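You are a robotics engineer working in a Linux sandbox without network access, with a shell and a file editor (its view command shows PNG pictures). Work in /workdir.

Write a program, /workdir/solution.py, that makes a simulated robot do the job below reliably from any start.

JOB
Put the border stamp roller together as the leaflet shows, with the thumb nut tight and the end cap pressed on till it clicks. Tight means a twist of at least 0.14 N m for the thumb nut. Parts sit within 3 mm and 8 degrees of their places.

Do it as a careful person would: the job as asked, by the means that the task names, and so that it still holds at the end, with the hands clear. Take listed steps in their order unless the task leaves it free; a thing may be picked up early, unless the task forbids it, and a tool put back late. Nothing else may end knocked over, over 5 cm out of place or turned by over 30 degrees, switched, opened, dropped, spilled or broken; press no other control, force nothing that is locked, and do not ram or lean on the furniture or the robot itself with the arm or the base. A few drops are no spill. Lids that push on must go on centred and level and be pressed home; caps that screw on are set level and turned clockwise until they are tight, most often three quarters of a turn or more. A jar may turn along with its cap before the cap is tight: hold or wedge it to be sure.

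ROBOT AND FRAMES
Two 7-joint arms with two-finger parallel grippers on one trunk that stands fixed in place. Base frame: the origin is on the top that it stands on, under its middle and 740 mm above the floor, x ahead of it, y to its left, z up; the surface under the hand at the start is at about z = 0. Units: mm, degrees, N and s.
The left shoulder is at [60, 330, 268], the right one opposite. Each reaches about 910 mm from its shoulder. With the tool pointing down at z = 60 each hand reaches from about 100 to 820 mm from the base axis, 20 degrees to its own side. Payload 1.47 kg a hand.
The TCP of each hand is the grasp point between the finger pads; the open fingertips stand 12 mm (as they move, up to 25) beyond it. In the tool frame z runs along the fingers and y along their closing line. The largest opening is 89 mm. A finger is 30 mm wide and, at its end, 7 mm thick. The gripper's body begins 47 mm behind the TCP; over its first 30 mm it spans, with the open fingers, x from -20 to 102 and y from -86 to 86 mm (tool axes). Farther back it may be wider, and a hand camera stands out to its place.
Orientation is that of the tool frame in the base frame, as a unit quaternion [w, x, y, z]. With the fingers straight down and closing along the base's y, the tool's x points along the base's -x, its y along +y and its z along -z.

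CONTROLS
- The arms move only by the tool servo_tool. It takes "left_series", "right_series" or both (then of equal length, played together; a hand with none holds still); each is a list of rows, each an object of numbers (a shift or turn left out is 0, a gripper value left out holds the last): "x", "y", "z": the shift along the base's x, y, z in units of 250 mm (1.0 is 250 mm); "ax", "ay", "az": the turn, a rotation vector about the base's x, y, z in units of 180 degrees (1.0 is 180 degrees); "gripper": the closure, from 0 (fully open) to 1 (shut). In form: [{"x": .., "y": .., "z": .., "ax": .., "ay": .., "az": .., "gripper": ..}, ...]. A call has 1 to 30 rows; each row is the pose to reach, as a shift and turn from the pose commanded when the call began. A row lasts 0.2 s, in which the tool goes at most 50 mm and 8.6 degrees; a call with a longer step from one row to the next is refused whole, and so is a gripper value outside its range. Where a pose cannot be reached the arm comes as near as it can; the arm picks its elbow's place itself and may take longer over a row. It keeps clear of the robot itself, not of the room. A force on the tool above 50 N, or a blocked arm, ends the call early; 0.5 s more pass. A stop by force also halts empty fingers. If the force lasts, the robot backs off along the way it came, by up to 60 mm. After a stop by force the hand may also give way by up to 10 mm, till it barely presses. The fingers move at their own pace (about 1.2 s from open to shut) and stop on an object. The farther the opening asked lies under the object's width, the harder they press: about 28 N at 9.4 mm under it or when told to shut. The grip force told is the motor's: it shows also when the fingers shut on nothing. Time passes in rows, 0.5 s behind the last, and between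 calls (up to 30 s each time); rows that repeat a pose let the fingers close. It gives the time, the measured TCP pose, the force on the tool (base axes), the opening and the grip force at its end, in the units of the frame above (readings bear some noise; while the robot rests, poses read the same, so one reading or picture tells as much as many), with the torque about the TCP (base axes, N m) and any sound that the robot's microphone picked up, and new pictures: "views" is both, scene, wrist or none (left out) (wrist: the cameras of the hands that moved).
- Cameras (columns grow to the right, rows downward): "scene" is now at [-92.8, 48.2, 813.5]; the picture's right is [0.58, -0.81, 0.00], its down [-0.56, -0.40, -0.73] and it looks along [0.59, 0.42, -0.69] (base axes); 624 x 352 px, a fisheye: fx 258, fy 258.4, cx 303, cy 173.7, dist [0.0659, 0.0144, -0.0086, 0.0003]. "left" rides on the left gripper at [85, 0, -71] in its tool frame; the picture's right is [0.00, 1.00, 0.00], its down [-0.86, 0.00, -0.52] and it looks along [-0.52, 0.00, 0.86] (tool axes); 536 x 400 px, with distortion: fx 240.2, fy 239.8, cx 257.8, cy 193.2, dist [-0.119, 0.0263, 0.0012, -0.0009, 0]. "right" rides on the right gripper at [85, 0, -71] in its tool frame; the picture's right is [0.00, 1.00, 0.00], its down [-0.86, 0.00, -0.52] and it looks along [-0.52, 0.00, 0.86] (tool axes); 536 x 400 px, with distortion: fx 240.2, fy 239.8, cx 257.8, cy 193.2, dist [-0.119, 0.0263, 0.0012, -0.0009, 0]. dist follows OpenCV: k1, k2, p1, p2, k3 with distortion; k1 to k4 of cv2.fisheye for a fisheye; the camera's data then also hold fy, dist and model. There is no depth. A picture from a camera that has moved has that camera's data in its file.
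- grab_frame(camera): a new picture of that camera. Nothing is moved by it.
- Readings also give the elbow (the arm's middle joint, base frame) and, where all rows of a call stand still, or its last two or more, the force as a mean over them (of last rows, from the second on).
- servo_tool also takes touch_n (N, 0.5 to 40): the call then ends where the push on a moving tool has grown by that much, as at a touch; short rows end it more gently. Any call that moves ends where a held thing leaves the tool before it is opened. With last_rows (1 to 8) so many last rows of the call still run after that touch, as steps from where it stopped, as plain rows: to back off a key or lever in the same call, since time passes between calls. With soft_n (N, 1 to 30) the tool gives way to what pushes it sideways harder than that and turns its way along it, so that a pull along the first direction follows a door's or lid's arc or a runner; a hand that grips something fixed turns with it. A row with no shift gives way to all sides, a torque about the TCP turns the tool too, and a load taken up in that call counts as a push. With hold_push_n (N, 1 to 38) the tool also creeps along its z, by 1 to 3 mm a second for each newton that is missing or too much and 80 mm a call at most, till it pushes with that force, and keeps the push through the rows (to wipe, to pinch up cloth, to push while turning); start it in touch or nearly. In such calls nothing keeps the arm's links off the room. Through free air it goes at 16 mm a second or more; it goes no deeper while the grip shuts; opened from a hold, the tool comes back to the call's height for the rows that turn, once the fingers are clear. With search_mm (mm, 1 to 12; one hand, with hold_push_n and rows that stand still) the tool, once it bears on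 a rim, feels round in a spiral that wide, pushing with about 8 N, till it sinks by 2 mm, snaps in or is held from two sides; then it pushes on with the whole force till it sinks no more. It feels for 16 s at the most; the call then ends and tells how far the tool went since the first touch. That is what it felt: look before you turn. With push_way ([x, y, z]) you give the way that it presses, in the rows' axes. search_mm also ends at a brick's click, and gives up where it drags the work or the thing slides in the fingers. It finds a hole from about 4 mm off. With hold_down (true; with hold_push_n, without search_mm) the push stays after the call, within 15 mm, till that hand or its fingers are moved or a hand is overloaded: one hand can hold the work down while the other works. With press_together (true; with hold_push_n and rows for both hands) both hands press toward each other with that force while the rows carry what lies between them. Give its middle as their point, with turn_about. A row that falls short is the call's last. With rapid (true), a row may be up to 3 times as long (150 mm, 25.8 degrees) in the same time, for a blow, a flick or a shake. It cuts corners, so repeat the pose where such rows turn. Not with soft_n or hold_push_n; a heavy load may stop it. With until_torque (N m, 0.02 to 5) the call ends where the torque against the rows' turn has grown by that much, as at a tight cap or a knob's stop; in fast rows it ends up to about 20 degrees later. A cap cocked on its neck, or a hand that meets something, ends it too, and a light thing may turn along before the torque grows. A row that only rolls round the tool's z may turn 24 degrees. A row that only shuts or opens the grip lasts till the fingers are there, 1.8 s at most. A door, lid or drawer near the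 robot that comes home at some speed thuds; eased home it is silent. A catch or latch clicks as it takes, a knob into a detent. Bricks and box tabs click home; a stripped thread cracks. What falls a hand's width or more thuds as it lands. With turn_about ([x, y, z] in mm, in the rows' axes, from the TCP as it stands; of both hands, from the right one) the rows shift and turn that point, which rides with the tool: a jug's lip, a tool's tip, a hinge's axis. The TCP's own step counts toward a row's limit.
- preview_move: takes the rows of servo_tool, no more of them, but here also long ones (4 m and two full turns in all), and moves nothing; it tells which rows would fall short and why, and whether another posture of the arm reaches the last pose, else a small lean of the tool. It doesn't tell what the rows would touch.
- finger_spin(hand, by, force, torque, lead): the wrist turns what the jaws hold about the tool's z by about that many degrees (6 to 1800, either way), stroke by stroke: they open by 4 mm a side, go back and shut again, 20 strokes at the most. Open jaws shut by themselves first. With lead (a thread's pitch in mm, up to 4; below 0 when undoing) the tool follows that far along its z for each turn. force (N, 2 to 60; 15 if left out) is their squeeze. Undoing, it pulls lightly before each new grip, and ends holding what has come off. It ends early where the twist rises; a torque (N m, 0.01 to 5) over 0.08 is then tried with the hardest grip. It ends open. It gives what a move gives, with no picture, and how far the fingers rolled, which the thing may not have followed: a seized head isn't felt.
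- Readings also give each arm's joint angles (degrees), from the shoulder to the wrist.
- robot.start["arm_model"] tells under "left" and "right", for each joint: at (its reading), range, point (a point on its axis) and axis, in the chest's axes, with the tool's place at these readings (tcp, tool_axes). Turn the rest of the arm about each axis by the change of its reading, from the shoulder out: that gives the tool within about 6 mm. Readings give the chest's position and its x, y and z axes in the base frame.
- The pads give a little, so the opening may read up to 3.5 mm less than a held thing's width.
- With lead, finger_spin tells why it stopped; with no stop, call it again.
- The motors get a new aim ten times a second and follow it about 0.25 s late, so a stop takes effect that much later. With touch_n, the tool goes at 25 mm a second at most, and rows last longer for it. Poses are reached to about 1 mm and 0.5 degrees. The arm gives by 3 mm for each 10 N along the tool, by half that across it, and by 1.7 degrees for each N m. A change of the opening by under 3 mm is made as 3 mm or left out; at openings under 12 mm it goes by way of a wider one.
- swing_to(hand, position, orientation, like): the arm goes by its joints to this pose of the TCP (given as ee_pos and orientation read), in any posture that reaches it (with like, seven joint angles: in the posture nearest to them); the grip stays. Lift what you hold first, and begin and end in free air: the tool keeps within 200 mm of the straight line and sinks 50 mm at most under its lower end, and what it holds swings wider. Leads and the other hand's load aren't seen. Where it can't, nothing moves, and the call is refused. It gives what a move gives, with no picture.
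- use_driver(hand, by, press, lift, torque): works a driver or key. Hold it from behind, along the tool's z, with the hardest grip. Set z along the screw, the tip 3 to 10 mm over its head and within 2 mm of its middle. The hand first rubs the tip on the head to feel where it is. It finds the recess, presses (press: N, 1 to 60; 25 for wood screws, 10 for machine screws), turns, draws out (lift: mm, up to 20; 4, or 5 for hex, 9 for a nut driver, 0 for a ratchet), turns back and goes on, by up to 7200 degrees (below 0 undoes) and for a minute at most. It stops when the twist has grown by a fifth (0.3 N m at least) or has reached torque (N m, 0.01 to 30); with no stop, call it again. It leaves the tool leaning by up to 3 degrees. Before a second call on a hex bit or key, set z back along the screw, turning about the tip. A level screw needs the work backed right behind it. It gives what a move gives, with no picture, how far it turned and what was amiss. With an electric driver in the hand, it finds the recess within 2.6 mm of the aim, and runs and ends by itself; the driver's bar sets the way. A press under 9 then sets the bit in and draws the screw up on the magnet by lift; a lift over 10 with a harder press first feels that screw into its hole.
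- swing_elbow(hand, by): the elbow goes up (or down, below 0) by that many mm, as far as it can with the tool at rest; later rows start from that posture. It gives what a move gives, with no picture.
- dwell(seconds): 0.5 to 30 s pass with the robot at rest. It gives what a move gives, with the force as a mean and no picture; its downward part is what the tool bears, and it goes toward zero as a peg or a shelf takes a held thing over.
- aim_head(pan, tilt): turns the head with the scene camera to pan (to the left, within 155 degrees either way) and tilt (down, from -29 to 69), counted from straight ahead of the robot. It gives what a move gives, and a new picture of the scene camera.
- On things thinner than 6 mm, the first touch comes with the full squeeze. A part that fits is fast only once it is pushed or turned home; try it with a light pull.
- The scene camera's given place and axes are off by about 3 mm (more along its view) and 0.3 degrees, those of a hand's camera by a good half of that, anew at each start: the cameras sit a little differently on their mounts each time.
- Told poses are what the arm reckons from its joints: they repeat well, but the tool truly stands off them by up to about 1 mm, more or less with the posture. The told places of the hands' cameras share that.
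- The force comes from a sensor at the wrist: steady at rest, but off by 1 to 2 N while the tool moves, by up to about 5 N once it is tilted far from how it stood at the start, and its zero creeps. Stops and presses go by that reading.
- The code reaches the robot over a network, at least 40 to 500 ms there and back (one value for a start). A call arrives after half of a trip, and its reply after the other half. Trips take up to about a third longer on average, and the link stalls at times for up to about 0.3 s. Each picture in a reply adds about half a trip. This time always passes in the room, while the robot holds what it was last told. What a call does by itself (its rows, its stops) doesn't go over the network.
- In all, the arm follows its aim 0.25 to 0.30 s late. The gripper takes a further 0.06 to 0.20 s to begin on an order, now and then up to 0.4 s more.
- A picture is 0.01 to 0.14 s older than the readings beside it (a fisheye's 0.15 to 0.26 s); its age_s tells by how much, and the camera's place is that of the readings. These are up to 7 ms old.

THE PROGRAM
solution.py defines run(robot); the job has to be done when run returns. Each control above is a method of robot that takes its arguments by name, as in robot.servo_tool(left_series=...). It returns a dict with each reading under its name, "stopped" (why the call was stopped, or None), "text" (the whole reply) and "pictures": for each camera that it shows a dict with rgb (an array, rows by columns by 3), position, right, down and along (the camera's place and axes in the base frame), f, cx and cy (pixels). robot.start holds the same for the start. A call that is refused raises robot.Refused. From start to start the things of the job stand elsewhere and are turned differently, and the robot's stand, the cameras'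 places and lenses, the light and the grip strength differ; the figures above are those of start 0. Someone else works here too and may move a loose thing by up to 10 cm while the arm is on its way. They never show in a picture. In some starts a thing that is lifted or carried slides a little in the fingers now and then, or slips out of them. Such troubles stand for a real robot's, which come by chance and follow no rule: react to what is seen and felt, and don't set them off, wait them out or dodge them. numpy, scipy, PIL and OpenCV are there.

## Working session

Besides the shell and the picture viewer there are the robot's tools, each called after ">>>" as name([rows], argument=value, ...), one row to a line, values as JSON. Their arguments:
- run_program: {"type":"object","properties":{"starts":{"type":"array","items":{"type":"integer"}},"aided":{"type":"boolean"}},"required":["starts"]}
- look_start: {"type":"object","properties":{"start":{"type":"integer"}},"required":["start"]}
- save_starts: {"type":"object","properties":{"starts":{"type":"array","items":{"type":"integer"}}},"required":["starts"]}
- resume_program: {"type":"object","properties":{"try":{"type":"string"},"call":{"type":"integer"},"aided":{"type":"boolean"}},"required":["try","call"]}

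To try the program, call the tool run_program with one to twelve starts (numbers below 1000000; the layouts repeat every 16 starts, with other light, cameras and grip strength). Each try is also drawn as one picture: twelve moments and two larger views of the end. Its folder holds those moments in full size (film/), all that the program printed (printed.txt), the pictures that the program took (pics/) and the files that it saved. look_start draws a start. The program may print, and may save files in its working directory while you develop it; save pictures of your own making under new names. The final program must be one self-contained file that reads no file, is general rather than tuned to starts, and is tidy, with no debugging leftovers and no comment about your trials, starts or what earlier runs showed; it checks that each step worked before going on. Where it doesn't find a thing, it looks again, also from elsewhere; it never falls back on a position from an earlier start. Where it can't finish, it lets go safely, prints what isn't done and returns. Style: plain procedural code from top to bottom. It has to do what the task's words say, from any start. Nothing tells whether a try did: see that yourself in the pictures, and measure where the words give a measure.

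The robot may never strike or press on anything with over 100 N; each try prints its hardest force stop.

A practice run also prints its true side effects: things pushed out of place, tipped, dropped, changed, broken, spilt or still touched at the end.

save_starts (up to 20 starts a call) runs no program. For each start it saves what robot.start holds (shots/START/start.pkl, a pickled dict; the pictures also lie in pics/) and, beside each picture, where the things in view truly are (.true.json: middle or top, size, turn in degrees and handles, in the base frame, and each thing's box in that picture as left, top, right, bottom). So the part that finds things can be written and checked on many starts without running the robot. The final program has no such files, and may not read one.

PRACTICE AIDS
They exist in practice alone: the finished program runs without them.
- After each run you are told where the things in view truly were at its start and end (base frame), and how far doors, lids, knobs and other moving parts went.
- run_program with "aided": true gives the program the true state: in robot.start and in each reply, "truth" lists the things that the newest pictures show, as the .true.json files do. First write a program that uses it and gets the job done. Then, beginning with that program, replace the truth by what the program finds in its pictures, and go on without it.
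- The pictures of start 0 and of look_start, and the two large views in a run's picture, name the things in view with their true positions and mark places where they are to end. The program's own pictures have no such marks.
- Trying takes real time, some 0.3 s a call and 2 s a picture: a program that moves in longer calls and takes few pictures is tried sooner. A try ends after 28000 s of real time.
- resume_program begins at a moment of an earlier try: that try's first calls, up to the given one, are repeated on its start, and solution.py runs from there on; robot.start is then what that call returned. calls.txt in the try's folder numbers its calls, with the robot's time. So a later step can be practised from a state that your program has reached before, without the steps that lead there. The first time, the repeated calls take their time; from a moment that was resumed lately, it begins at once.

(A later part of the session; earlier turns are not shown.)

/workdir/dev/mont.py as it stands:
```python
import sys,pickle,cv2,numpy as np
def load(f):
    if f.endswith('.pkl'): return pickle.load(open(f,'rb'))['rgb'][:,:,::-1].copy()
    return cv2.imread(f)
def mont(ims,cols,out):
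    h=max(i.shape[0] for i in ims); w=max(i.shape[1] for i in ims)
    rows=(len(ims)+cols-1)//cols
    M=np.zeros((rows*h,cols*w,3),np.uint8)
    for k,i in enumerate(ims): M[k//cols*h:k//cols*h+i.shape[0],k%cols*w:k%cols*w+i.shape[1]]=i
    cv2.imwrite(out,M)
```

```bash
cd /workdir && cat src/c_map.py src/d_move.py src/e_find.py
```

```text
# ---------------------------------------------------------------- what stands where

def cells(points):
    index = np.rint((np.asarray(points)[..., :2] - MAP_CORNER) / CELL).astype(int)
    return index[..., 0].clip(0, MAP_SHAPE[0] - 1), index[..., 1].clip(0, MAP_SHAPE[1] - 1)


def patch(place, reach):
    """The square of the map about a place, and the table points of its cells."""
    place = np.asarray(place[:2])
    (left, low), (right, high) = cells(place - reach), cells(place + reach)
    window = np.s_[left:right + 1, low:high + 1]
    flat = np.dstack(np.mgrid[window]) * CELL + MAP_CORNER
    return window, np.dstack([flat, np.zeros(flat.shape[:2])])


def stamp(heights, place, radius, height):
    window, points = patch(place, radius)
    heights[window] = np.maximum(heights[window], height * (apart(points, place) <= radius))


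def clearance(area):
    """How far each cell of an area of the map lies from that area's edge."""
    return cv2.distanceTransform(area.astype(np.uint8), cv2.DIST_L2, 3).clip(0, 500) * CELL


def vacate(place, radius):
    """Note that the thing which stood here has been taken up."""
    window, points = patch(place, radius)
    job['ground'][window][apart(points, place) <= radius] = 0


def remember(view):
    """Enter the free table and the things that a view shows."""
    origin = view['pose'][0]
    window, points = patch(origin, 1.25 * origin[2])
    regions = ndimage.label(ndimage.binary_opening(np.isin(view['colours'], [TABLE, BOARD, SHEET])))[0]
    flat = (regions > 0) & (np.bincount(regions.ravel())[regions] > 1500)
    seen = sample(np.where(flat, TALL[view['colours']], 255), project(view, points))
    job['ground'][window] = np.minimum(job['ground'][window], seen)
    for name, sightings in job['sightings'].items():
        for score, _, place in blobs(view, name):
            beside_robot = all(apart(place, column) > radius for column, radius, _ in COLUMNS)
            if beside_robot and -20 < place[0] < 680 and apart(place, SHOULDER) < 850:
                sightings.append((score - np.linalg.norm(place - origin) / 2500, place))


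def forget(name, place):
    job['sightings'][name] = [sighting for sighting in job['sightings'][name]
                              if apart(sighting[1], place) > (70 if name == 'frame' else 24)]


def likeliest(name):
    """The best place to look for a thing; places where it was sought in vain count less."""
    ranked = [(score - 0.15 * sum(apart(place, miss) < 25 for miss in job['misses'][name]), place)
              for score, place in job['sightings'][name]]
    return max(ranked, key=lambda entry: entry[0], default=(-9.0, None))


def stamp_frame(heights):
    frame = job['frame']
    posts = [(0, 5, AXLE_TIP + 3), (INNER_AXLE, 4, AXLE_TIP + 3)]
    posts += [(x, 12, 49) for x in np.arange(BRACKET + 6, HANDLE_END - 5, 6)]
    posts += [(axle, PARTS[name]['radius'], underside + PARTS[name]['height'])
              for name, axle, _, underside in job['mounted']]
    for x, radius, height in posts:
        stamp(heights, to_base(frame, [x, 0, 0]), radius, height)


def obstacles():
    """A cautious map of heights. Wide unknown areas rise as steeply as the leaflets do."""
    ground = job['ground']
    unknown = clearance(ground == 255)
    wide = clearance(unknown < 45) < 66
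    heights = np.maximum(36.0 * (ground > 0), wide * np.minimum(2.1 * unknown, 235.0))
    for place, radius, _ in COLUMNS:
        window, points = patch(place, radius + 70)
        heights[window] = np.minimum(heights[window], 36.0)
    score, roller = likeliest('ink roller')
    if score > 0.4:
        stamp(heights, roller, 22, 72)
    if job['frame'] is not None:
        stamp_frame(heights)
    elif likeliest('frame')[0] > 0.3:
        stamp(heights, likeliest('frame')[1], 70, AXLE_TIP + 3)
    return heights


def obstacles_near(view, name, pose):
    """The map of heights with the surroundings of a part taken from a close view of it."""
    part, heights = PARTS[name], obstacles()
    colours = view['colours'].copy()
    body = rings([(part['radius'] + 1.5, end * (part['height'] / 2 + 1.5)) for end in (-1, 1)])
    fill_hull(colours, project(view, to_base(pose, body)), TABLE)
    tall = ndimage.grey_opening(TALL[colours], size=(3, 3))
    window, points = patch(pose[0], 70)
    underside = excess(pose[0][2] - half_height(part, pose[1][2, 2]))
    seen = sample(tall, project(view, points + min(underside, 10) * UP))
    keep = (seen == 255) | ((heights[window] > 36) & (seen > 0))
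    heights[window] = np.where(keep, heights[window], seen)
    if job['frame'] is not None:
        stamp_frame(heights)
    return heights


def widened(heights, margin):
    size = 2 * int(margin / CELL) + 1
    return cv2.dilate(heights, cv2.getStructuringElement(cv2.MORPH_ELLIPSE, (size, size)))


def depth_in(heights, points):
    """How far the deepest of these points lies under the map; below 0 if all are clear."""
    return np.max(heights[cells(points)] - points[..., 2], axis=-1)


def twist_of(position, heading):
    """The angle of the wrist's last joint with the fingers down."""
    return wrap(heading - bearing(position - SHOULDER) - 180)


def strain(position, heading, lean):
    """About how many mm a hand pose lies outside what the arm does with ease, elbow up."""
    axes = tool_axes(heading, lean)
    fingers, forearm = axes[:, 2], unit(bearing(position - SHOULDER)) - UP
    for _ in range(4):
        offset = forearm - fingers * (forearm @ fingers)
        wrist = position - 247 * fingers - 76 * offset / (np.linalg.norm(offset) + 1e-9)
        reach, span = apart(wrist, SHOULDER), np.linalg.norm(wrist - SHOULDER)
        slope = (np.arctan2(wrist[2] - SHOULDER[2], reach) - np.radians(12.75)
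                 - np.arccos(np.clip((span ** 2 + 351 ** 2 - 298 ** 2) / (702 * span), -1, 1)))
        forearm = np.cos(slope) * unit(bearing(wrist - SHOULDER)) + np.sin(slope) * UP
    bend = np.degrees(np.arccos(np.clip(forearm @ fingers, -1, 1)))
    cost = (excess(152 - reach) + excess(span - 622) + 3 * excess(min(22, 6 + abs(lean)) - bend)
            + 100 * excess(-offset @ unit(bearing(position - SHOULDER)))
            + 3 * excess(abs(bearing(offset @ axes)) - 158 - abs(lean) / 8))
    bulges = to_base((position, axes), [(92, 0, -80), (-45, 0, -100), (0, 66, -60), (0, -66, -60)])
    for place, radius, _ in COLUMNS:
        cost += excess(radius + 26 - apart(bulges, place).min())
        cost += excess(radius + 60 - apart([wrist, position - 247 * fingers], place).min()) * (lean != 0)
    return cost


# ---------------------------------------------------------------- moving

def tool_pose(hand='left'):
    w, x, y, z = job['reading'][hand + '_orientation']
    return (np.array(job['reading'][hand + '_ee_pos'], float),
            Rotation.from_quat([x, y, z, w]).as_matrix())


def hand():
    """The left hand's position, heading and lean."""
    position, axes = tool_pose()
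    heading = bearing(axes[:, 1]) - 90
    return position, heading, np.degrees(np.arctan2(axes[:, 2] @ unit(heading), -axes[2, 2]))


def present_twist():
    position, heading, _ = hand()
    joint = job['reading']['left_joint angles'][6]
    return joint + wrap(twist_of(position, heading) - joint)


def row(shift=(0, 0, 0), rotation=(0, 0, 0), opening=None):
    values = np.append(np.divide(shift, 250), np.divide(rotation, 180))
    entries = dict(zip(('x', 'y', 'z', 'ax', 'ay', 'az'), map(float, values)))
    if opening is not None:
        entries['gripper'] = float(np.clip(1 - opening / FULL_OPENING, 0, 1))
    return entries


def servo(rows, **options):
    """Play rows on the left arm; tells whether they were stopped early."""
    reading = job['reading'] = job['robot'].servo_tool(left_series=rows, **options)
    job['sounds'] += [line for line in reading['text'].splitlines() if line.startswith('heard')]
    held = job['held']
    if held and ('left the tool' in reading['text'] or reading['left_opening'] < held['width'] - 5):
        job['held'] = None
        raise RuntimeError(f"the {held['name']} slipped out of the fingers")
    return bool(reading['stopped'])


def rows_through(path, start):
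    return [row(stop[:3] - start[0],
                Rotation.from_matrix(tool_axes(*stop[3:]) @ start[1].T).as_rotvec(degrees=True))
            for stop in path]


def reachable(path):
    """Whether the arm could go through these hand poses from where it stands."""
    picks = np.unique(np.linspace(len(path) - 1, 0, 16).astype(int))
    reply = job['robot'].preview_move(left_series=rows_through(np.array(path)[picks], tool_pose()))
    return 'short by' not in reply['text']


def follow(path, **options):
    """Go through hand poses, one a row; tells whether the hand touched something on the way."""
    start = tool_pose()
    for first in range(0, len(path), 21):
        piece = path[first:first + 21]
        if servo(rows_through(piece, start), **options):
            if not options:
                raise RuntimeError('the hand was stopped on its way')
            return True
        start = (piece[-1][:3], tool_axes(*piece[-1][3:]))
    return False


def paced(path, step):
    """Pick from a fine path the poses that lie one row apart."""
    moves = np.diff(path, axis=0)
    clock = np.append(0, np.cumsum(np.maximum(np.linalg.norm(moves[:, :3], axis=1) / step,
                                              np.linalg.norm(moves[:, 3:], axis=1) / 7.8) + 1e-9))
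    ticks = np.linspace(0, clock[-1], int(np.ceil(clock[-1])) + 1)[1:]
    return np.column_stack([np.interp(ticks, clock, column) for column in path.T])


def glide(position, step=30.0, **options):
    """Go straight to a position, keeping the attitude that the last travel ended in."""
    origin, heading, lean = hand()
    attitude = [heading + wrap(job['attitude'][0] - heading), job['attitude'][1]]
    return follow(paced(np.array([[*origin, heading, lean], [*position, *attitude]]), step), **options)


def settle_at(position, tolerance=0.45):
    for _ in range(4):
        if apart(hand()[0], position) < tolerance and abs(hand()[0][2] - position[2]) < 1.2:
            return
        glide(position)


def rise(distance):
    glide(hand()[0] + distance * UP, 20)


def set_jaws(opening):
    servo([row(opening=opening)])


def kept_off(points, ends=()):
    """Points pushed out from the robot's columns, though no farther than the ends of a path."""
    points = np.array(points, float)
    for place, _, berth in COLUMNS:
        berth = min([berth] + [apart(end, place) for end in ends])
        distance = apart(points, place)[..., None] + 1e-6
        points[..., :2] += (points[..., :2] - place) * excess(berth / distance - 1)
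    return points


def route(position, heading, lean, opening=None, lowest=0.0):
    """The way up, across and down to a hand pose, or to as near above it as the map allows.

    The fingers point straight down on the way across, unless the frame has to be kept level.
    """
    (origin, old_heading, old_lean), held = hand(), job['held']
    clock = np.linspace(-0.2, 1.2, 141)
    share = clock.clip(0, 1)
    points = kept_off(origin + share[:, None] * (position - origin), (origin, position))
    sweep = np.unwrap(bearing(points - SHOULDER), period=360)
    headings = old_heading + sweep - sweep[0] + share * (twist_of(position, heading) - present_twist())
    between = lean if held and held['name'] == 'frame' else 0.0
    leans = np.interp(clock, [-0.2, 0, 1, 1.2], [old_lean, between, between, lean])
    path = np.column_stack([points, headings, leans])

    body = [hand_points(job['reading']['left_opening'])]
    body += [hand_points(opening)] if opening is not None else []
    body += [held['body']] if held else []
    body, heights = np.concatenate(body), np.maximum(widened(obstacles(), 10), lowest)
    needed = [stop[2] + 8 + depth_in(heights, to_base((stop[:3], tool_axes(*stop[3:])), body))
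              for stop in path]
    first, last = path[0].copy(), path[-1].copy()
    last[2] = max(position[2], needed[-1])
    path[:, 2] = np.maximum(path[:, 2], max(needed))
    stops = list(paced(path, 35 if held else 44))
    if path[0, 2] > first[2] + 4:
        stops = [*paced(np.array([first, path[0]]), 30), path[0]] + stops
    if path[-1, 2] > last[2] + 0.5:
        stops += [path[-1], *paced(np.array([path[-1], last]), 30)]
    return stops


def travel(position, heading, lean=0.0, opening=None, lowest=0.0):
    stops = route(position, heading, lean, opening, lowest)
    if not reachable(stops):
        raise RuntimeError('the arm cannot reach its aim')
    if opening is not None and abs(opening - job['reading']['left_opening']) > 2:
        set_jaws(opening)
    try:
        follow(stops)
    finally:
        job['attitude'] = hand()[1:]
    turned = abs(wrap(job['attitude'][0] - heading)) + abs(job['attitude'][1] - lean)
    if np.linalg.norm(hand()[0] - stops[-1][:3]) > 6 or turned > 4:
        raise RuntimeError('the arm fell short of its aim')
    job['attitude'] = (heading, lean)


def unwind_arm(limit):
    """Bring the arm back to its plain posture if a rolling joint has wandered past the limit."""
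    joints = job['reading']['left_joint angles']
    if max(abs(joints[2]), abs(joints[4]) - abs(hand()[2])) > limit:
        twist = np.clip(present_twist(), -120, 120)
        position, heading = at_height(SHOULDER + 290 * unit(-20), 280), 160 + twist
        stops = route(position, heading, 0.0)
        if reachable(stops):
            follow(stops)
        x, y, z, w = Rotation.from_matrix(tool_axes(heading, 0)).as_quat().tolist()
        job['reading'] = job['robot'].swing_to(hand='left', position=position.tolist(),
                                               orientation=[w, x, y, z],
                                               like=[20, -40, 0, 140, 0, 80, float(twist)])
        job['attitude'] = hand()[1:]


def park_right_arm():
    origin = tool_pose('right')[0]
    if origin[1] > RIGHT_REST[1]:
        sweep = bearing(RIGHT_REST - RIGHT_SHOULDER) - bearing(origin - RIGHT_SHOULDER)
        count = int(max(np.linalg.norm(RIGHT_REST - origin) / 46, abs(sweep) / 8)) + 1
        job['reading'] = job['robot'].servo_tool(right_series=[
            row(share * (RIGHT_REST - origin), share * sweep * UP)
            for share in np.linspace(0, 1, count + 1)[1:]])


# ---------------------------------------------------------------- finding things

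def stances(place, aheads, height, twist):
    """A heading near this wrist angle, and hand positions that far past a place, to look from."""
    heights, body, options = widened(obstacles(), 10), hand_points(FULL_OPENING), []
    for heading in np.arange(0, 360, 10) + hand()[1]:
        wanted = at_height(place, height) + np.outer(aheads, unit(heading))
        spots = kept_off(wanted)
        spots -= unit(bearing(spots - SHOULDER)) * excess(apart(spots, SHOULDER) - 690 + height / 4)[:, None]
        cost = 0.08 * abs(twist_of(spots[0], heading) - twist)
        for spot in spots:
            pose = (spot, tool_axes(heading, 0))
            forward, sideways, _ = to_own(pose, place)
            cost += (3 * strain(spot, heading, 0) + excess(depth_in(heights, to_base(pose, body)) + 8)
                     + 0.1 * abs(sideways) + excess(forward - max(aheads)) + excess(-25 - forward))
        cost += excess(np.ptp(aheads) - 10 - apart(spots[0], spots[-1]))
        options.append((cost, heading, spots))
    return min(options, key=lambda option: option[0])[1:]


def look_from(position, heading):
    travel(position, heading, opening=None if job['held'] else FULL_OPENING, lowest=75)
    view = take_view()
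    if not job['held']:
        remember(view)
    return view


def look_around(place):
    heading, spots = stances(place, [20], 240, present_twist())
    look_from(spots[0], heading)


def survey():
    """Look over the table from right to left as far as it goes; each time from other sides."""
    twist = (0, 70, -70)[job['surveys'] % 3]
    job['surveys'] += 1
    for x, y in [(270, 60), (230, -130), (420, -130), (430, 70), (420, 260), (410, 430),
                 (410, 630), (200, 640)]:
        spot = np.array([x, y, 260.0])
        if y < 300 or np.mean(job['ground'][patch((330, y + 90), 40)[0]] < 255) > 0.3:
            look_from(spot, bearing(spot - SHOULDER) + 180 + twist)


def whereabouts(name):
    """Where to look closely for a thing; a poor clue calls for a new look over the table."""
    if likeliest(name)[0] < 0.35 - 0.1 * job['searches'][name]:
        job['searches'][name] += 1
        survey()
    place = likeliest(name)[1]
    if place is None:
        raise RuntimeError(f'the {name} is not to be seen')
    return place


def missed(name, place):
    job['misses'][name].append(place)
    raise RuntimeError(f'the {name} is not plain to see where it was expected')


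def next_twist(name):
    """The wrist angle to look with: the present one, or a new one after a look in vain."""
    misses = len(job['misses'][name])
    return (80, -80, 0)[misses % 3] if misses else present_twist()


def find_part(name):
    """Measure a loose part from two close views; gives its pose and the views."""
    unwind_arm(70)
    place, twist = whereabouts(name), next_twist(name)
    for _ in range(3):
        heading, spots = stances(place, [72, 0], LOOK_HEIGHT + excess(place[2] - 35), twist)
        forget(name, place)
        views = [look_from(spot, heading) for spot in spots]
        pairs = []
        for pair in itertools.product(*[blobs(view, name) for view in views]):
            middle = crossing(views, [blob[1] for blob in pair])
            mismatch = np.linalg.norm(project(views[0], middle) - pair[0][1])
            if mismatch < 8 and -15 < middle[2] < 110 and apart(middle, place) < 70:
                pairs.append((pair[0][0] + pair[1][0] - mismatch / 20 - apart(middle, place) / 60, middle))
        if not pairs:
            break
        middle = max(pairs, key=lambda entry: entry[0])[1]
        if apart(middle, place) < 12:
            pose, quality = fit_part(views, name, middle)
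            if quality < 0.45:
                break
            return pose, views
        place = middle
    missed(name, place)


def calibrate():
    """Find how the camera sits on the hand, from views of one wheel from opposite sides."""
    def awkwardness(wheel):
        score, place = likeliest(wheel)
        return 1e3 if place is None else abs(apart(place, SHOULDER) - 380) + excess(place[0] - 420) - 500 * score

    name = min((name for name in PARTS if 'wheel' in name), key=awkwardness)
    pose, views = find_part(name)
    if pose[1][2, 2] < 0.99:
        missed(name, pose[0])
    pose = (at_height(pose[0], 7.0 if pose[0][2] < 13 else 17.0), pose[1])
    side = 90 if present_twist() > 0 else -90
    for twist, height in [(side, 70), (-side, 70), (-side, LOOK_HEIGHT + 20)]:
        travel(kept_off(at_height(pose[0], height)), bearing(pose[0] - SHOULDER) + 180 + twist)
        views.append(take_view())
    shapes, matches = [part_shape(name, pose[1])], []
    for view in views:
        seen = fit([view], shapes, pose, np.eye(6)[:2], (14, 8, 5, 3))
        if agreement([view], shapes, seen) < 0.3:
            missed(name, pose[0])
        matches += match_edges([view], shapes, seen, 3)

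    def errors(values):
        moved = [dict(m, view=corrected(m['view'], values[:6]), points=m['points'] * [values[8], values[8], 1])
                 for m in matches]
        misfit = edge_errors(moved, (pose[0] + [*values[6:8], 0], pose[1]))
        return np.append(misfit * np.concatenate([m['weights'] for m in matches]),
                         np.tile(values[:6] / [8, 8, 12, 0.8, 0.8, 0.8], 16))

    result = least_squares(errors, np.append(np.zeros(8), 1.0), loss='soft_l1', f_scale=0.4)
    if np.percentile(abs(result.fun), 85) > 1.0 or abs(result.x[:3]).max() > 9:
        missed(name, pose[0])
    job['mount'] = result.x[:6]


def find_frame():
    job['frame'] = None
    place = whereabouts('frame')
    heading, spots = stances(place, [25], LOOK_HEIGHT + 50, next_twist('frame'))
    view = look_from(spots[0], heading)
    for _, _, seen in sorted(blobs(view, 'frame'), key=lambda blob: -blob[0])[:2] + [(0, 0, place)]:
        pose, quality = fit_frame(view, search_frame(view, seen))
        if quality > 0.5:
            job['frame'] = pose
            job['sightings']['frame'] = [(1.0, to_base(pose, [50, 0, 8]))]
            return
    forget('frame', place)
    missed('frame', place)


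def work_heading(axle):
    """The heading along the frame, either way, that suits the arm for work at an axle."""
    spot, along = to_base(job['frame'], [axle, 0, 100]), bearing(job['frame'][1][:, 0])
    return min((along, along + 180),
               key=lambda heading: strain(spot, heading, 0) + 2 * (heading != along)
               + strain(kept_off(spot + 60 * unit(heading)), heading, 0))


def check_frame(axle):
    """Measure the frame anew from above an axle; gives the view."""
    for _ in range(2):
        if job['frame'] is None:
            find_frame()
        heading = work_heading(axle)
        ahead = 66 - axle if unit(heading) @ job['frame'][1][:, 0] > 0 else 35 + axle / 2
        spot = to_base(job['frame'], [axle, 0, LOOK_HEIGHT]) + ahead * unit(heading)
        travel(kept_off(spot), heading, opening=None if job['held'] else FULL_OPENING, lowest=75)
        view = take_view()
        pose, quality = fit_frame(view, job['frame'])
        job['frame'] = pose if quality > 0.4 else None
        if job['frame'] is not None:
            return view
    raise RuntimeError('the frame is not plain to see')
```

```bash
cd /workdir && cat src/f_grasp.py src/g_job.py
```

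```text
# ---------------------------------------------------------------- taking up and putting down

def grips(part, tilt, underside):
    """Ways to hold a part whose foot points that far from down toward the heading.

    Each is (cost, lean, lean at which to put it down, shift toward the heading, TCP height);
    the plain grip of an upright part, fit for the axle, costs nothing.
    """
    tip, foot = fingertip(2 * part['radius']), tool_axes(0, tilt)[:, 2]
    middle = (underside + half_height(part, foot[2])) * UP
    band = middle - np.outer(np.arange(part['band'][0] + 0.25, part['band'][1], 0.5), foot)
    goals = [0.0] if part['sided'] else [0.0, 180.0]
    goals += [90.0, -90.0] if part['sided'] and abs(tilt) > 120 else []
    leans = (0, 12, -12, 22, -22, 32, -32, -45, -58)
    for lean, gap, shift in itertools.product(leans, {2.0, 7.0, 12.0, part['gap']}, range(-24, 25, 2)):
        axes = tool_axes(0, lean)
        position = np.array([shift, 0, underside + gap + 15 * abs(axes[2, 0])]) - tip * axes[:, 2]
        across, _, along = to_own((position, axes), band).T
        covered = 0.5 * np.sum((abs(across) < 13) & (along < tip) & (along > tip - 38))
        if covered < 3:
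            continue
        goal = next((g for g in goals if LEAN_RANGE[0] <= lean + wrap(g - tilt) <= LEAN_RANGE[1]), tilt)
        put_lean = lean + wrap(goal - tilt)
        down = -tool_axes(0, put_lean)[2]
        fall = excess(tip * down[2] + 15 * abs(down[0]) + 1.5 - to_own((position, axes), middle) @ down
                      - half_height(part, np.cos(np.radians(goal))))
        cost = (20 + 1.5 * fall + 5 * excess(7 - covered) + 0.3 * excess(25 - covered) + 0.1 * abs(shift)
                + 0.1 * (abs(lean) + abs(put_lean)) + 45 * (goal not in goals))
        plain = tilt == lean == shift == 0 and gap == part['gap']
        yield 0.0 if plain else cost, lean, put_lean, position[0], position[2]


def plan_grip(name, pose, view):
    """The best grip on a loose part that keeps the hand off its neighbours."""
    part, (middle, axes) = PARTS[name], pose
    heights = obstacles_near(view, name, pose)
    maps = [(heights, 8.0), (widened(heights, 2), 3.0), (widened(heights, 8), 0.8)]
    underside = excess(middle[2] - half_height(part, axes[2, 2]))
    tilt = np.degrees(np.arccos(axes[2, 2].clip(-1, 1)))
    if abs(axes[2, 2]) > 0.999:
        choices = [(round(tilt), np.arange(0, 360, 10) + hand()[1])]
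    else:
        choices = [(tilt, [bearing(-axes[:, 2])]), (-tilt, [bearing(axes[:, 2])])]
    options = sorted(((grip, headings) for tilt, headings in choices
                      for grip in grips(part, tilt, underside)), key=lambda option: option[0][0])
    shut = hand_points(2 * part['radius'] + 1)
    bodies = {room: np.concatenate([shut[shut[:, 2] > 0], hand_points(2 * part['radius'] + room)])
              for room in (12, 6)}
    twist, best = present_twist(), dict(cost=np.inf)
    for (base, lean, put_lean, shift, height), headings in options:
        for heading in headings if base < best['cost'] else ():
            position = at_height(middle, height) + shift * unit(heading)
            cost = base + 4 * strain(position, heading, lean)
            cost += 0.02 * abs(twist_of(position, heading) - twist)
            cost += sum(30 for place, tried, its_lean in job['tried grips'] if apart(place, middle) < 8
                        and abs(wrap(2 * (tried - heading))) < 50 and abs(its_lean - lean) < 5)
            for room, body in bodies.items() if cost < best['cost'] else ():
                points = to_base((position, tool_axes(heading, lean)), body)
                total = cost + (12 - room) + sum(weight * np.clip(depth_in(layer, points), 0, 12)
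                                                 for layer, weight in maps)
                if total < best['cost']:
                    best = dict(cost=total, position=position, heading=heading, lean=lean,
                                put_lean=put_lean, room=room, plain=base == 0)
    return best


def close_on(name, width, pose, body, put_lean):
    """Shut the jaws on a thing and note how it lies in the hand."""
    set_jaws(width - 12)
    if not -3.6 < job['reading']['left_opening'] - width < 2.5:
        raise RuntimeError(f'the jaws did not close properly on the {name}')
    tool = tool_pose()
    job['held'] = dict(name=name, width=width, put_lean=put_lean,
                       body=to_own(tool, to_base(pose, body)),
                       pose=(to_own(tool, pose[0]) * [1, 0, 1], tool[1].T @ pose[1]))


def held_pose():
    tool, (origin, axes) = tool_pose(), job['held']['pose']
    return to_base(tool, origin), tool[1] @ axes


def pick_up(name, pose, grip):
    part, position = PARTS[name], grip['position']
    width, reach = 2 * part['radius'], half_height(part, pose[1][2, 2])
    lowest = to_base((position, tool_axes(grip['heading'], grip['lean'])), finger_points(width))[:, 2].min()
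    above = position + (pose[0][2] + reach + 7 - lowest) * UP
    job['tried grips'].append((pose[0], grip['heading'], grip['lean']))
    travel(above, grip['heading'], grip['lean'], opening=width + grip['room'])
    view, shapes = take_view(), [part_shape(name, pose[1])]
    seen = fit([view], shapes, pose, np.eye(6)[:2], (8, 5, 3))
    if apart(seen[0], pose[0]) > 3.5 or agreement([view], shapes, seen) < 0.2:
        forget(name, pose[0])
        raise RuntimeError(f'the {name} is no longer where it was')
    settle_at(above, 0.6)
    if glide(position, 4, touch_n=4) and hand()[0][2] > position[2] + 2:
        raise RuntimeError(f'the fingers met something beside the {name}')
    body = rings([(radius, end * part['height'] / 2) for end in (-1, 1)
                  for radius in np.linspace(0, part['radius'], 3)], 16)
    close_on(name, width, pose, body, grip['put_lean'])
    job['tried grips'].pop()
    forget(name, pose[0])
    if pose[0][2] - reach < 5:
        vacate(pose[0], part['radius'] + 3)


def free_spot(heights, lean):
    """A clear place within easy reach for the held thing: the hand's position and heading."""
    held, (origin, old_heading, _) = job['held'], hand()
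    attitude = tool_axes(0, lean)
    pose = (attitude @ held['pose'][0], attitude @ held['pose'][1])
    if held['name'] == 'frame':
        spine = to_base(pose, grid([0, INNER_AXLE, 70, 100, 130, 160, 190], [0], [0]))
        rooms, slim = np.array([62, 45, 36, 36, 36, 40, 45]), 34
    else:
        spine, slim = pose[0][None], 0
        rooms = np.array([PARTS[held['name']]['radius'] + 42])
    blocked = heights.copy()
    for place, radius, _ in COLUMNS:
        stamp(blocked, place, radius, 99)
    room = clearance(blocked == 0)
    body = hand_points(held['width'] + 12)
    height = max(-(held['body'] @ attitude[2]).min(), 1.5 - (hand_points(held['width']) @ attitude[2]).min())
    spots = grid(np.arange(130, 480, 15), np.arange(-200, 800, 15), [height])
    heights, twist, options = widened(heights, 10), present_twist(), []
    for heading in old_heading + np.arange(0, 360, 15):
        points = spots[:, None] + spine @ turn(heading * UP).T
        work = points[:, :2]
        swing = twist_of(spots, heading) - twist
        costs = (0.06 * apart(spots, origin) + 0.05 * abs(swing)
                 + 2 * excess(rooms - room[cells(points)]).max(1)
                 + (excess(abs(apart(work, SHOULDER) - 400) - 125) + 2 * apart(kept_off(work), work)).max(1))
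        for index in np.argsort(costs)[:25]:
            spot = spots[index]
            cost = costs[index] + 4 * strain(spot, heading, lean)
            cost += 4 * excess(depth_in(heights, to_base((spot, tool_axes(heading, lean)), body)))
            total = swing[index] + wrap(bearing(spot - SHOULDER) - bearing(origin - SHOULDER))
            for share in np.linspace(0.15, 0.85, 6) if slim else ():
                passing = (kept_off(origin + share * (spot - origin), (origin, spot))
                           + np.outer(spine[:, 0], unit(old_heading + share * total)))
                cost += 0.6 * excess(slim - room[cells(passing)].min())
                cost += sum(10 * excess(radius + 25 - apart(passing, place).min())
                            for place, radius, _ in COLUMNS)
            options.append((cost, spot, heading))
    refused = []
    for _, spot, heading in sorted(options, key=lambda option: option[0]):
        if all(apart(spot, other) + abs(wrap(heading - way)) > 60 for other, way in refused):
            stops = route(spot + 16 * UP, heading, lean)
            if reachable(stops + [np.append(spot, stops[-1][3:])]):
                return spot, heading
            refused.append((spot, heading))
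    raise RuntimeError(f"there is no place for the {held['name']}")


def let_go(room=10):
    width, job['held'] = job['held']['width'], None
    set_jaws(width + room)


def put_down():
    """Stand the held thing on a clear place of the table."""
    name, lean = job['held']['name'], job['held']['put_lean']
    spot, heading = free_spot(obstacles(), lean)
    travel(spot + 16 * UP, heading, lean)
    glide(spot - 0.5 * UP, 4, touch_n=5)
    place = to_base(held_pose(), [50, 0, 8] if name == 'frame' else [0, 0, 0])
    let_go(14)
    job['sightings'][name].append((1.2, place))
    rise(60)


def fetch(name):
    """Get a part into the plain upright grip, first moving or turning it over where need be."""
    for _ in range(6):
        pose, views = find_part(name)
        grip = plan_grip(name, pose, views[0])
        pick_up(name, pose, grip)
        if grip['plain']:
            return
        put_down()
    raise RuntimeError(f'the {name} would not stand upright')


def frame_is_handy():
    axles = to_base(job['frame'], [(0, 0, 0), (INNER_AXLE, 0, 0)])
    return (apart(kept_off(axles), axles).max() < 1 and apart(axles, SHOULDER).max() < 580
            and obstacles()[patch(axles[0], 90)[0]].max() < 110)


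def move_frame():
    """Carry the frame by its bracket to where the arm can work on it."""
    frame, options = job['frame'], []
    body, heights = hand_points(45), obstacles()
    body = body[body[:, 2] < -40]
    for flip, lean in itertools.product((0, 180), range(-42, 19, 6)):
        heading = bearing(frame[1][:, 0]) + flip
        axes = tool_axes(heading, lean)
        position = to_base(frame, [BRACKET, 0, 33]) - 8 * axes[:, 2]
        cost = (4 * strain(position, heading, lean) + 0.3 * abs(lean)
                + 4 * excess(4 + depth_in(widened(heights, 8), to_base((position, axes), body))))
        options.append((cost, position, heading, lean))
    _, position, heading, lean = min(options, key=lambda option: option[0])
    travel(position + 50 * UP, heading, lean, opening=45)
    if glide(position, 5, touch_n=5):
        raise RuntimeError('the fingers met something beside the frame')
    close_on('frame', 22.0, frame, np.concatenate([grid(range(-20, 101, 12), [-20, 0, 20], [0]),
                                                   grid(range(103, 200, 12), [-10, 10], [24])]), lean)
    job['frame'], job['sightings']['frame'] = None, []
    for x in range(0, int(HANDLE_END), 8):
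        vacate(to_base(frame, [x, 0, 0]), 27)
    put_down()


def ready_frame():
    if job['frame'] is None:
        find_frame()
    for _ in range(2):
        if frame_is_handy():
            return
        move_frame()
        find_frame()


# ---------------------------------------------------------------- assembling

def underside():
    return held_pose()[0][2] - PARTS[job['held']['name']]['height'] / 2


def over_axle(axle, height):
    """The hand position that centres the held part on an axle, with its underside this high."""
    middle = to_base(job['frame'], [axle, 0, height + PARTS[job['held']['name']]['height'] / 2])
    return middle - tool_axes(*job['attitude']) @ job['held']['pose'][0]


def slide_in_hand(view):
    """How far the held part seems to have shifted in the fingers since it was gripped."""
    pose, shapes, axes = held_pose(), [part_shape(job['held']['name'], np.eye(3))], tool_pose()[1]
    seen = fit([view], shapes, pose, np.hstack([axes.T[:2], np.zeros((2, 3))]), (12, 8, 4, 2))
    return (seen[0] - pose[0]) @ axes[:, 0], agreement([view], shapes, seen)


def feel_for_axle(radius):
    """Rub the part lightly round a spiral, out and in again, so that its hole finds the axle."""
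    share = np.linspace(0, 1, 24)
    shifts = unit(1080 * share) * (radius * np.sin(0.95 * np.pi * share) ** 0.7)[:, None]
    servo([row(shift) for shift in shifts - np.outer(0.6 + 0.6 * share, UP)])


def thread_on(step):
    """Lower the held part onto its axle; tells whether it went on."""
    name, axle, safely_on, seat = step
    view = check_frame(axle)
    slide, quality = slide_in_hand(view)
    if abs(slide) > 2.0 or quality < 0.2:
        raise RuntimeError(f'the {name} has shifted in the fingers')
    travel(over_axle(axle, AXLE_TIP + 8), job['attitude'][0])
    settle_at(over_axle(axle, AXLE_TIP + 8))
    pose, quality = fit_frame(take_view(), job['frame'])
    if apart(pose[0], job['frame'][0]) > 3 or quality < 0.15:
        return False
    aim = over_axle(axle, seat + 0.5)
    neighbours = obstacles()
    window, points = patch(aim, 30)
    neighbours[window][apart(points, aim) < 30] = 0
    fingers = to_base((aim, tool_axes(*job['attitude'])), hand_points(job['held']['width'] + 10))
    depth = min(seat + 0.5 + excess(depth_in(neighbours, fingers)), max(seat, safely_on - 12))
    for radius in (1.8, 1.8, 2.6, 3.4, None):
        glide(hand()[0] + (depth - underside()) * UP, 4, touch_n=3)
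        if underside() < safely_on:
            return True
        if radius:
            feel_for_axle(radius)
    glide(hand()[0] + (AXLE_TIP + 12 - underside()) * UP, 6)
    return False


def press(force, pushed):
    """Bear straight down with this force; gives the push commanded so far.

    The arm gives outward under load, so the aim moves inward as it moves down.
    """
    for _ in range(4):
        felt = np.array(job['reading']['left_wrist_force']) - job['force zero']
        if abs(felt[2] - force) < 1.5:
            break
        position = hand()[0]
        outward = unit(bearing(position - SHOULDER))
        sink = np.clip(force - felt[2], -12, 12) * (0.22 + apart(position, SHOULDER) / 1500)
        shift = -sink * (UP + 0.7 * outward) + 0.35 * at_height(felt, 0)
        if servo([row(share * shift) for share in (0.33, 0.67, 1, 1)]):
            raise RuntimeError('the press was stopped')
        pushed = pushed + shift
    return pushed


def ease_off(pushed):
    servo([row(-share * pushed) for share in (0.33, 0.67, 1)])


def screw_rows(angle, pace):
    """Rows that turn the nut clockwise and follow its thread down."""
    return [row(-turned * THREAD_PITCH / 360 * UP, -turned * UP)
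            for turned in np.linspace(0, angle, int(np.ceil(angle / pace)) + 1)[1:]]


def regrip_nut(height):
    """Open, wind the wrist back by whole flats of the nut and grip it again at this height."""
    width = 2 * PARTS['thumb nut']['radius']
    angle, lift = 30 * ((158 - present_twist()) // 30), (height - hand()[0][2]) * UP
    back = [row(lift, turned * UP) for turned in np.linspace(0, angle, int(abs(angle) / 23) + 2)]
    servo([row(opening=width + 9)] + back + [row(lift, angle * UP, width - 12)])
    if abs(job['reading']['left_opening'] - width) > 3:
        raise RuntimeError('the thumb nut is not between the fingers')


def tighten_nut(height):
    """Turn the nut slowly while pressing the frame onto the table; gives the twist it bore."""
    regrip_nut(height)
    job['force zero'] = np.array(job['reading']['left_wrist_force'])
    pushed, twist = press(17, np.zeros(3)), 0.0
    if servo(screw_rows(180, 6), until_torque=0.1):
        for force in (17, 20, 23):
            pushed, twists = press(force, pushed), []
            for _ in range(3):
                servo(screw_rows(3, 1.5))
                twists.append(job['reading']['left_wrist_torque'][2] - job['twist zero'])
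            if hand()[0][2] > height - 3:
                twist = max(twist, np.median(twists))
            if twist > 1.3 * TIGHT:
                break
    ease_off(pushed)
    return twist


def screw_nut_home():
    """Run the nut down its thread, stopping short of the seat, and then make it tight."""
    job['held'] = None
    top, turned, zeros = hand()[0][2] - 0.3, 0.0, []
    while turned < THREAD_TURN - 101:
        regrip_nut(top - turned * THREAD_PITCH / 360)
        zeros.append(job['reading']['left_wrist_torque'][2])
        stroke = min(present_twist() + 155, THREAD_TURN - 100 - turned)
        stopped = servo(screw_rows(stroke, 23), until_torque=0.12)
        turned += stroke
    job['twist zero'] = np.mean(zeros)
    for _ in range(8):
        if tighten_nut(top - THREAD_TURN * THREAD_PITCH / 360) > 1.15 * TIGHT:
            job['unfinished'].remove('tightening the thumb nut')
            break
    set_jaws(2 * PARTS['thumb nut']['radius'] + 10)


def clicked():
    return any('snap' in sound or 'click' in sound for sound in job['sounds'])


def press_cap():
    """Press on the cap's dome with the shut fingertips until it clicks."""
    if not clicked():
        check_frame(INNER_AXLE)
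        dome = to_base(job['frame'], home(STEPS[-1])) + (PARTS['end cap']['height'] / 2 + fingertip(0)) * UP
        travel(dome + 10 * UP, job['attitude'][0], opening=0.0)
        settle_at(dome + 10 * UP)
        job['force zero'] = np.array(job['reading']['left_wrist_force'])
        if not glide(dome - 3 * UP, 2, touch_n=3):
            raise RuntimeError('the fingertips did not meet the end cap')
        pushed = np.zeros(3)
        for force in (12, 22, 32, 38, 43):
            if not clicked():
                pushed = press(force, pushed)
        ease_off(pushed)
        rise(20)
    if not clicked():
        raise RuntimeError('the end cap did not click')
    job['unfinished'].remove('pressing the end cap on')


def is_mounted(step):
    """Look whether a step's part sits in its place on the axle."""
    name, axle = step[:2]
    before = job['frame']
    job['mounted'].append(step)
    try:
        view = check_frame(axle)
    except RuntimeError:
        job['frame'] = before
        return False
    finally:
        job['mounted'].pop()
    shapes, place = [part_shape(name, np.eye(3))], to_base(job['frame'], home(step))
    seen = fit([view], shapes, (place, np.eye(3)), np.eye(6)[:2], (5, 3, 2))
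    return apart(seen[0], place) < 2.5 and agreement([view], shapes, seen) > 0.4


def mount(step):
    name = step[0]
    if not (job['released'] is step and is_mounted(step)):
        ready_frame()
        fetch(name)
        job['sounds'].clear()
        job['released'] = step
        if not (thread_on(step) or thread_on(step)):
            raise RuntimeError(f'the {name} did not go onto its axle')
        if name == 'thumb nut':
            screw_nut_home()
        else:
            let_go()
        glide(at_height(hand()[0], LOOK_HEIGHT))
        if not is_mounted(step):
            raise RuntimeError(f'the {name} does not sit in its place')
    job['mounted'].append(step)
    forget(name, to_base(job['frame'], home(step)))


def recover():
    """Free the hand, lift it clear and see how things stand around it."""
    if not job['held'] and job['reading']['left_gripper_force'] > 5:
        set_jaws(job['reading']['left_opening'] + 10)
    place = at_height(hand()[0], 0)
    glide(at_height(place, max(hand()[0][2], LOOK_HEIGHT)))
    unwind_arm(60)
    if job['held']:
        put_down()
    look_around(place)


def persist(tries, action, *arguments):
    """Try an action until it works; tells whether it did."""
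    for _ in range(tries):
        try:
            if job['upset']:
                recover()
            job['upset'] = False
            action(*arguments)
            return True
        except (RuntimeError, job['robot'].Refused) as trouble:
            print(f'Setback: {trouble}.')
            job['upset'] = True
    return False


def run(robot):
    names = ['frame', *PARTS]
    job.clear()
    job.update({'robot': robot, 'reading': robot.start, 'sounds': [], 'upset': False,
                'mount': np.zeros(6), 'table tones': [], 'surveys': 0,
                'ground': np.full(MAP_SHAPE, 255, np.uint8),
                'sightings': {name: [] for name in names}, 'misses': {name: [] for name in names},
                'searches': dict.fromkeys(names, 0), 'tried grips': [],
                'frame': None, 'held': None, 'released': None, 'mounted': [],
                'unfinished': ['tightening the thumb nut', 'pressing the end cap on']})
    job['attitude'] = hand()[1:]
    park_right_arm()
    persist(2, survey)
    persist(4, calibrate)
    if all(persist(12, mount, step) for step in STEPS):
        persist(4, press_cap)
    persist(2, rise, 90)
    left = [f'fitting the {step[0]}' for step in STEPS[len(job['mounted']):]] + job['unfinished']
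    print('Not done: ' + ', '.join(left) + '.' if left else 'The roller is put together.')
```

```bash
cd /workdir && cat dev/wrap.py dev/off.py dev/show.py dev/mk.sh dev/ed.py; ls runs | tail -12; ls runs/017_*13* | head -20
```

```text
# ================= DEV HARNESS =================
import pickle as _pk, sys as _sys, zlib as _zl, traceback as _tb, time as _time
np.set_printoptions(precision=2, suppress=True, linewidth=250)
_D = {'n': 0, 'truth': {}, 'depth': 0, 'calls': 0, 'last': []}
def _fmt(a):
    if isinstance(a, dict) and 'colours' in a and 'pose' in a: return 'V%d' % a.get('id', -1)
    if isinstance(a, dict): return '{' + ' '.join(f'{k}={_fmt(v)}' for k, v in a.items()) + '}'
    if isinstance(a, (list, tuple)): return '(' + ' '.join(_fmt(v) for v in a[:8]) + ')'
    if isinstance(a, np.ndarray):
        if a.shape == (3, 3): return 'R<x%.1f t%.0f@%.0f>' % (bearing(a[:, 0]), np.degrees(np.arccos(a[2, 2].clip(-1, 1))), bearing(a[:, 2]))
        return '[' + ' '.join('%.1f' % v for v in a.ravel()) + ']' if a.size < 9 else 'arr'
    if isinstance(a, (float, np.floating)): return '%.2f' % a
    return str(a)
def _log(*a):
    _D['f'].write('%6.1f #%d ' % (job['reading']['t'] if 'reading' in job else 0, _D['calls']) + '  ' * _D['depth'] + ' '.join(_fmt(v) for v in a) + '\n'); _D['f'].flush()
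def _state():
    r = job['reading']; return '%s F%s Tz%.2f w%.1f J%s' % (_fmt(hand()), _fmt(np.array(r['left_wrist_force'])), r['left_wrist_torque'][2], r['left_opening'], [round(v) for v in r['left_joint angles']])
def _tr(name):
    k = {'frame': 'frame', 'ink roller': 'ink'}.get(name, name.split()[0])
    return ' '.join('T%s y%.0f t%.0f' % ([round(c) for c in t['centre']], t['yaw'], t.get('tilt', 0)) + ('ax' + _fmt(np.array(t['centre'][:2]) + 89 * unit(t['yaw'])[:2]) if k == 'frame' else '') for t in _D['last'] if k in t['name'])
class _Robot:
    def __init__(s, r): s.r = r; s.start = r.start; s.Refused = r.Refused
    def __getattr__(s, k):
        def f(**kw):
            r = getattr(s.r, k)(**kw); _D['calls'] += 1
            if k == 'grab_frame':
                _D['n'] += 1; d = dict(r['pictures']['left']); d['truth'] = _D['last'] = r.get('truth') or []
                d['state'] = {a: b for a, b in job['reading'].items() if a not in ('pictures', 'truth')}
                d['job'] = {a: job[a] for a in ('mount', 'frame', 'held', 'mounted', 'table tones')}
                d['png'] = cv2.imencode('.png', d.pop('rgb'))[1]; _pk.dump(d, open('v%03d.pkl' % _D['n'], 'wb'))
            elif k == 'preview_move':
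                if _D.setdefault('pv', 0) < 1 or 'short' in r['text']: _log('PREVIEW', len(kw['left_series']), r['text'][:330].replace('\n', ' | '))
                _D['pv'] += 1
            else:
                odd = [l[:150] for l in r['text'].split('\n') if not l.startswith(('t:', 'left_', 'right_', 'chest', 'head', 'stops so far')) and 'joints allow' not in l and 'as much as was asked' not in l]
                if odd or k != 'servo_tool': _log('!', k, str(odd), str([round(v) for v in r['left_joint angles']]))
            return r
        return f
def _trace(name, state=False, truth=None):
    g = globals()[name]
    def f(*a, **kw):
        _D['depth'] += 1; t0 = _time.process_time()
        try: r = g(*a, **kw)
        except Exception as e:
            _D['depth'] -= 1; _log(name, a, 'RAISED', repr(e)[:200], _state()); raise
        _D['depth'] -= 1; dt = _time.process_time() - t0
        _log(name, a, kw or '', '->', r, _state() if state else '', _tr(truth(a)) if truth else '', 'cpu%.1f' % dt if dt > 1 else ''); return r
    globals()[name] = f
_tv = take_view
def take_view():
    v = _tv(); v['id'] = _D['n']; return v
_gl = glide
def glide(p, step=30.0, **kw):
    r = _gl(p, step, **kw)
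    if kw: _log('touch-glide', np.array(p), r, 'under %.1f' % underside() if job['held'] and job['held']['name'] != 'frame' else '', _state())
    return r
_sv = servo
def servo(rows, **kw):
    r = _sv(rows, **kw)
    if _sys._getframe(1).f_code.co_name in ('tighten_nut', 'screw_nut_home', 'run_nut_down'): _log('  turn', rows[-1]['az'] * 180, r, _state())
    return r
_mt = mount
def mount(step):
    _pk.dump({k: v for k, v in job.items() if k not in ('robot', 'reading')}, open('job%d.pkl' % _D['calls'], 'wb')); _log('=== MOUNT', step)
    return _mt(step)
for _n in 'survey plan_grip free_spot slide_in_hand feel_for_axle recover'.split(): _trace(_n)
for _n in 'close_on press put_down press_cap'.split(): _trace(_n, True)
_trace('fit_part', truth=lambda a: a[1]); _trace('fit_frame', truth=lambda a: 'frame'); _trace('is_mounted', truth=lambda a: a[0][0]); _trace('tighten_nut', True)
_cb = calibrate
def calibrate():
    _cb(); _log('mount', str(job['mount']))
_pr = print
def print(*a):
    _pr(*a); _log('PRINT', *a, _state())
_run = run
def run(robot):
    _D['f'] = open('log.txt', 'w')
    try: (_alt if '_alt' in globals() else _run)(_Robot(robot))
    except Exception as e: _log(_tb.format_exc()); _sys.stdout.write('DEV CRASH %r\n' % e)
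import glob,pickle,sys,time,numpy as np
np.set_printoptions(precision=2, suppress=True, linewidth=200)
for f in sorted(glob.glob('/workdir/src/[a-z]_*.py')): exec(compile(open(f).read(),f,'exec'))
if 'tool_pose' not in globals():
    def tool_pose(): r=job['reading']; return np.array(r['left_ee_pos'],float),Rotation.from_quat(r['left_orientation'],scalar_first=True).as_matrix()
def reset(): job.update({'table tones':[],'mount':np.zeros(6),'mounted':[]})
def vw(f):
    d=pickle.load(open(f,'rb')); job['reading']=d['state']; v=make_view(d,d['state']['left_opening']); v['truth']=d['truth']; v['rgb']=d['rgb']; return v
runs=sorted(glob.glob('/workdir/runs/009_*')+glob.glob('/workdir/runs/010_*'),key=lambda r:int(r.split('start')[1])%16)
TN={'green wheel':'green','yellow wheel':'yellow','blue wheel':'blue','spacer':'spacer','thumb nut':'thumb','ink roller':'ink','end cap':'end','frame':'frame'}
PAL=np.array([(120,170,120),(0,200,0),(0,230,230),(60,140,200),(90,110,160),(0,0,220),(110,20,20),(255,120,0),(240,220,160),(140,140,0),(255,255,255),(20,20,20),(255,0,255),(90,90,90)],np.uint8)
from mont import mont
def V(run,n):
    f=glob.glob('/workdir/runs/%s/v%03d.pkl'%(run,n))[0]
    d=pickle.load(open(f,'rb')); d['rgb']=cv2.imdecode(d['png'],1); job['reading']=d['state']; job.update(d['job'])
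    v=make_view(d,d['state']['left_opening']); v['truth']=d['truth']; v['rgb']=d['rgb']; v['bgr']=d['rgb'][...,::-1].copy(); v['state']=d['state']; return v
def crop(v,p,r=60,s=3,img=None,shapes=(),pose=None):
    u=project(v,np.array(p,float)); img=v['bgr'] if img is None else img
    M=np.array([[s,0,(r-u[0])*s],[0,s,(r-u[1])*s]]); o=cv2.warpAffine(img,M,(2*r*s,2*r*s),flags=cv2.INTER_CUBIC if img is v['bgr'] else cv2.INTER_NEAREST)
    for sh in shapes:
        pts,_=outline(v,pose,sh[1],60)
        for q in (project(v,to_base(pose,pts))-u+r)*s: cv2.circle(o,tuple(int(round(c)) for c in q),1,(0,0,255),-1)
    return o
def T(v,name): return [t for t in v['truth'] if TN[name] in t['name']]
import re,os
def pairs(pat='01[36]_*'):
    out=[]
    for r in sorted(glob.glob('/workdir/runs/'+pat)):
        st={}
        for f in sorted(glob.glob(r+'/v*.pkl')):
            d=pickle.load(open(f,'rb')); st[int(f[-7:-4])]=(np.array(d['state']['left_ee_pos']),np.array(d['right']),d['truth'],d['job'])
        for n in st:
            if n+1 not in st: continue
            (p,a,_,j),(q,b,tr,_)=st[n],st[n+1]
            if not(40<apart(p,q)<80 and a@b>0.999 and q[2]<175 and j['mount'].any() and not j['held']): continue
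            c=[(apart(t['centre'],q),nm,t) for t in tr for nm in PARTS if TN[nm] in t['name']]
            if c and min(c,key=lambda e:e[0])[0]<(95 if apart(kept_off(q*1.0+0),SHOULDER)<240 or apart(q,(0,0))<195 else 15):
                _,nm,t=min(c,key=lambda e:e[0]); out.append((os.path.basename(r),n,nm,t))
    return out
exec(open('/workdir/dev/off.py').read())
ims=[]
lab='-l' in sys.argv
for a in sys.argv[1:]:
    if a=='-l': continue
    r,ns=a.split(':'); r='%03d_start%s'%(int(r.split('_')[0]),r.split('_')[1])
    for n in ns.split(','):
        v=V(r,int(n)); im=v['bgr'].copy(); cv2.putText(im,a.split(':')[0]+' V'+n,(5,385),0,0.6,(0,0,255),2); ims.append(im)
        if lab: ims.append(PAL[v['colours']])
c=4 if len(ims)>6 or lab and len(ims)>2 else min(3,len(ims))
mont([cv2.resize(i,(402,300),interpolation=cv2.INTER_AREA) if c==4 else i for i in ims],c,'/tmp/m.png')
#!/bin/bash
cd /workdir; cat src/[a-z]_*.py > solution.py
for f in "$@"; do cat dev/$f.py >> solution.py; done
python3 -c "import ast;ast.parse(open('/workdir/solution.py').read())"; wc -l solution.py; date
def sub(p,a,b):
    p='/workdir/'+p; s=open(p).read(); assert s.count(a)==1,(p,a,s.count(a)); open(p,'w').write(s.replace(a,b))
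def setdef(p,name,new):
    import re
    p='/workdir/'+p; s=open(p).read(); m=re.search(r'^def %s\(.*?(?=^\S|\Z)'%name,s.replace('def %s('%name,'def %s('%name),flags=re.S|re.M)
    i=s.index('def %s('%name); m=re.search(r'\n\n\n(?=\S)',s[i:]); j=i+m.start()+1 if m else len(s)
    if not new: s=s[:i]+s[j+2:] if m else s[:i].rstrip('\n')+'\n'
    else: s=s[:i]+new.strip('\n')+'\n'+s[j:]
    open(p,'w').write(s)
016_start25
016_start26
016_start27
016_start29
016_start30
016_start31
016_start32
016_start44
017_start1
017_start13
017_start3
017_start6
calls.txt
film
film.png
job1053.pkl
job1123.pkl
job119.pkl
job149.pkl
job179.pkl
job211.pkl
job241.pkl
job332.pkl
job393.pkl
job462.pkl
job560.pkl
job647.pkl
job710.pkl
job805.pkl
job879.pkl
job88.pkl
job905.pkl
```

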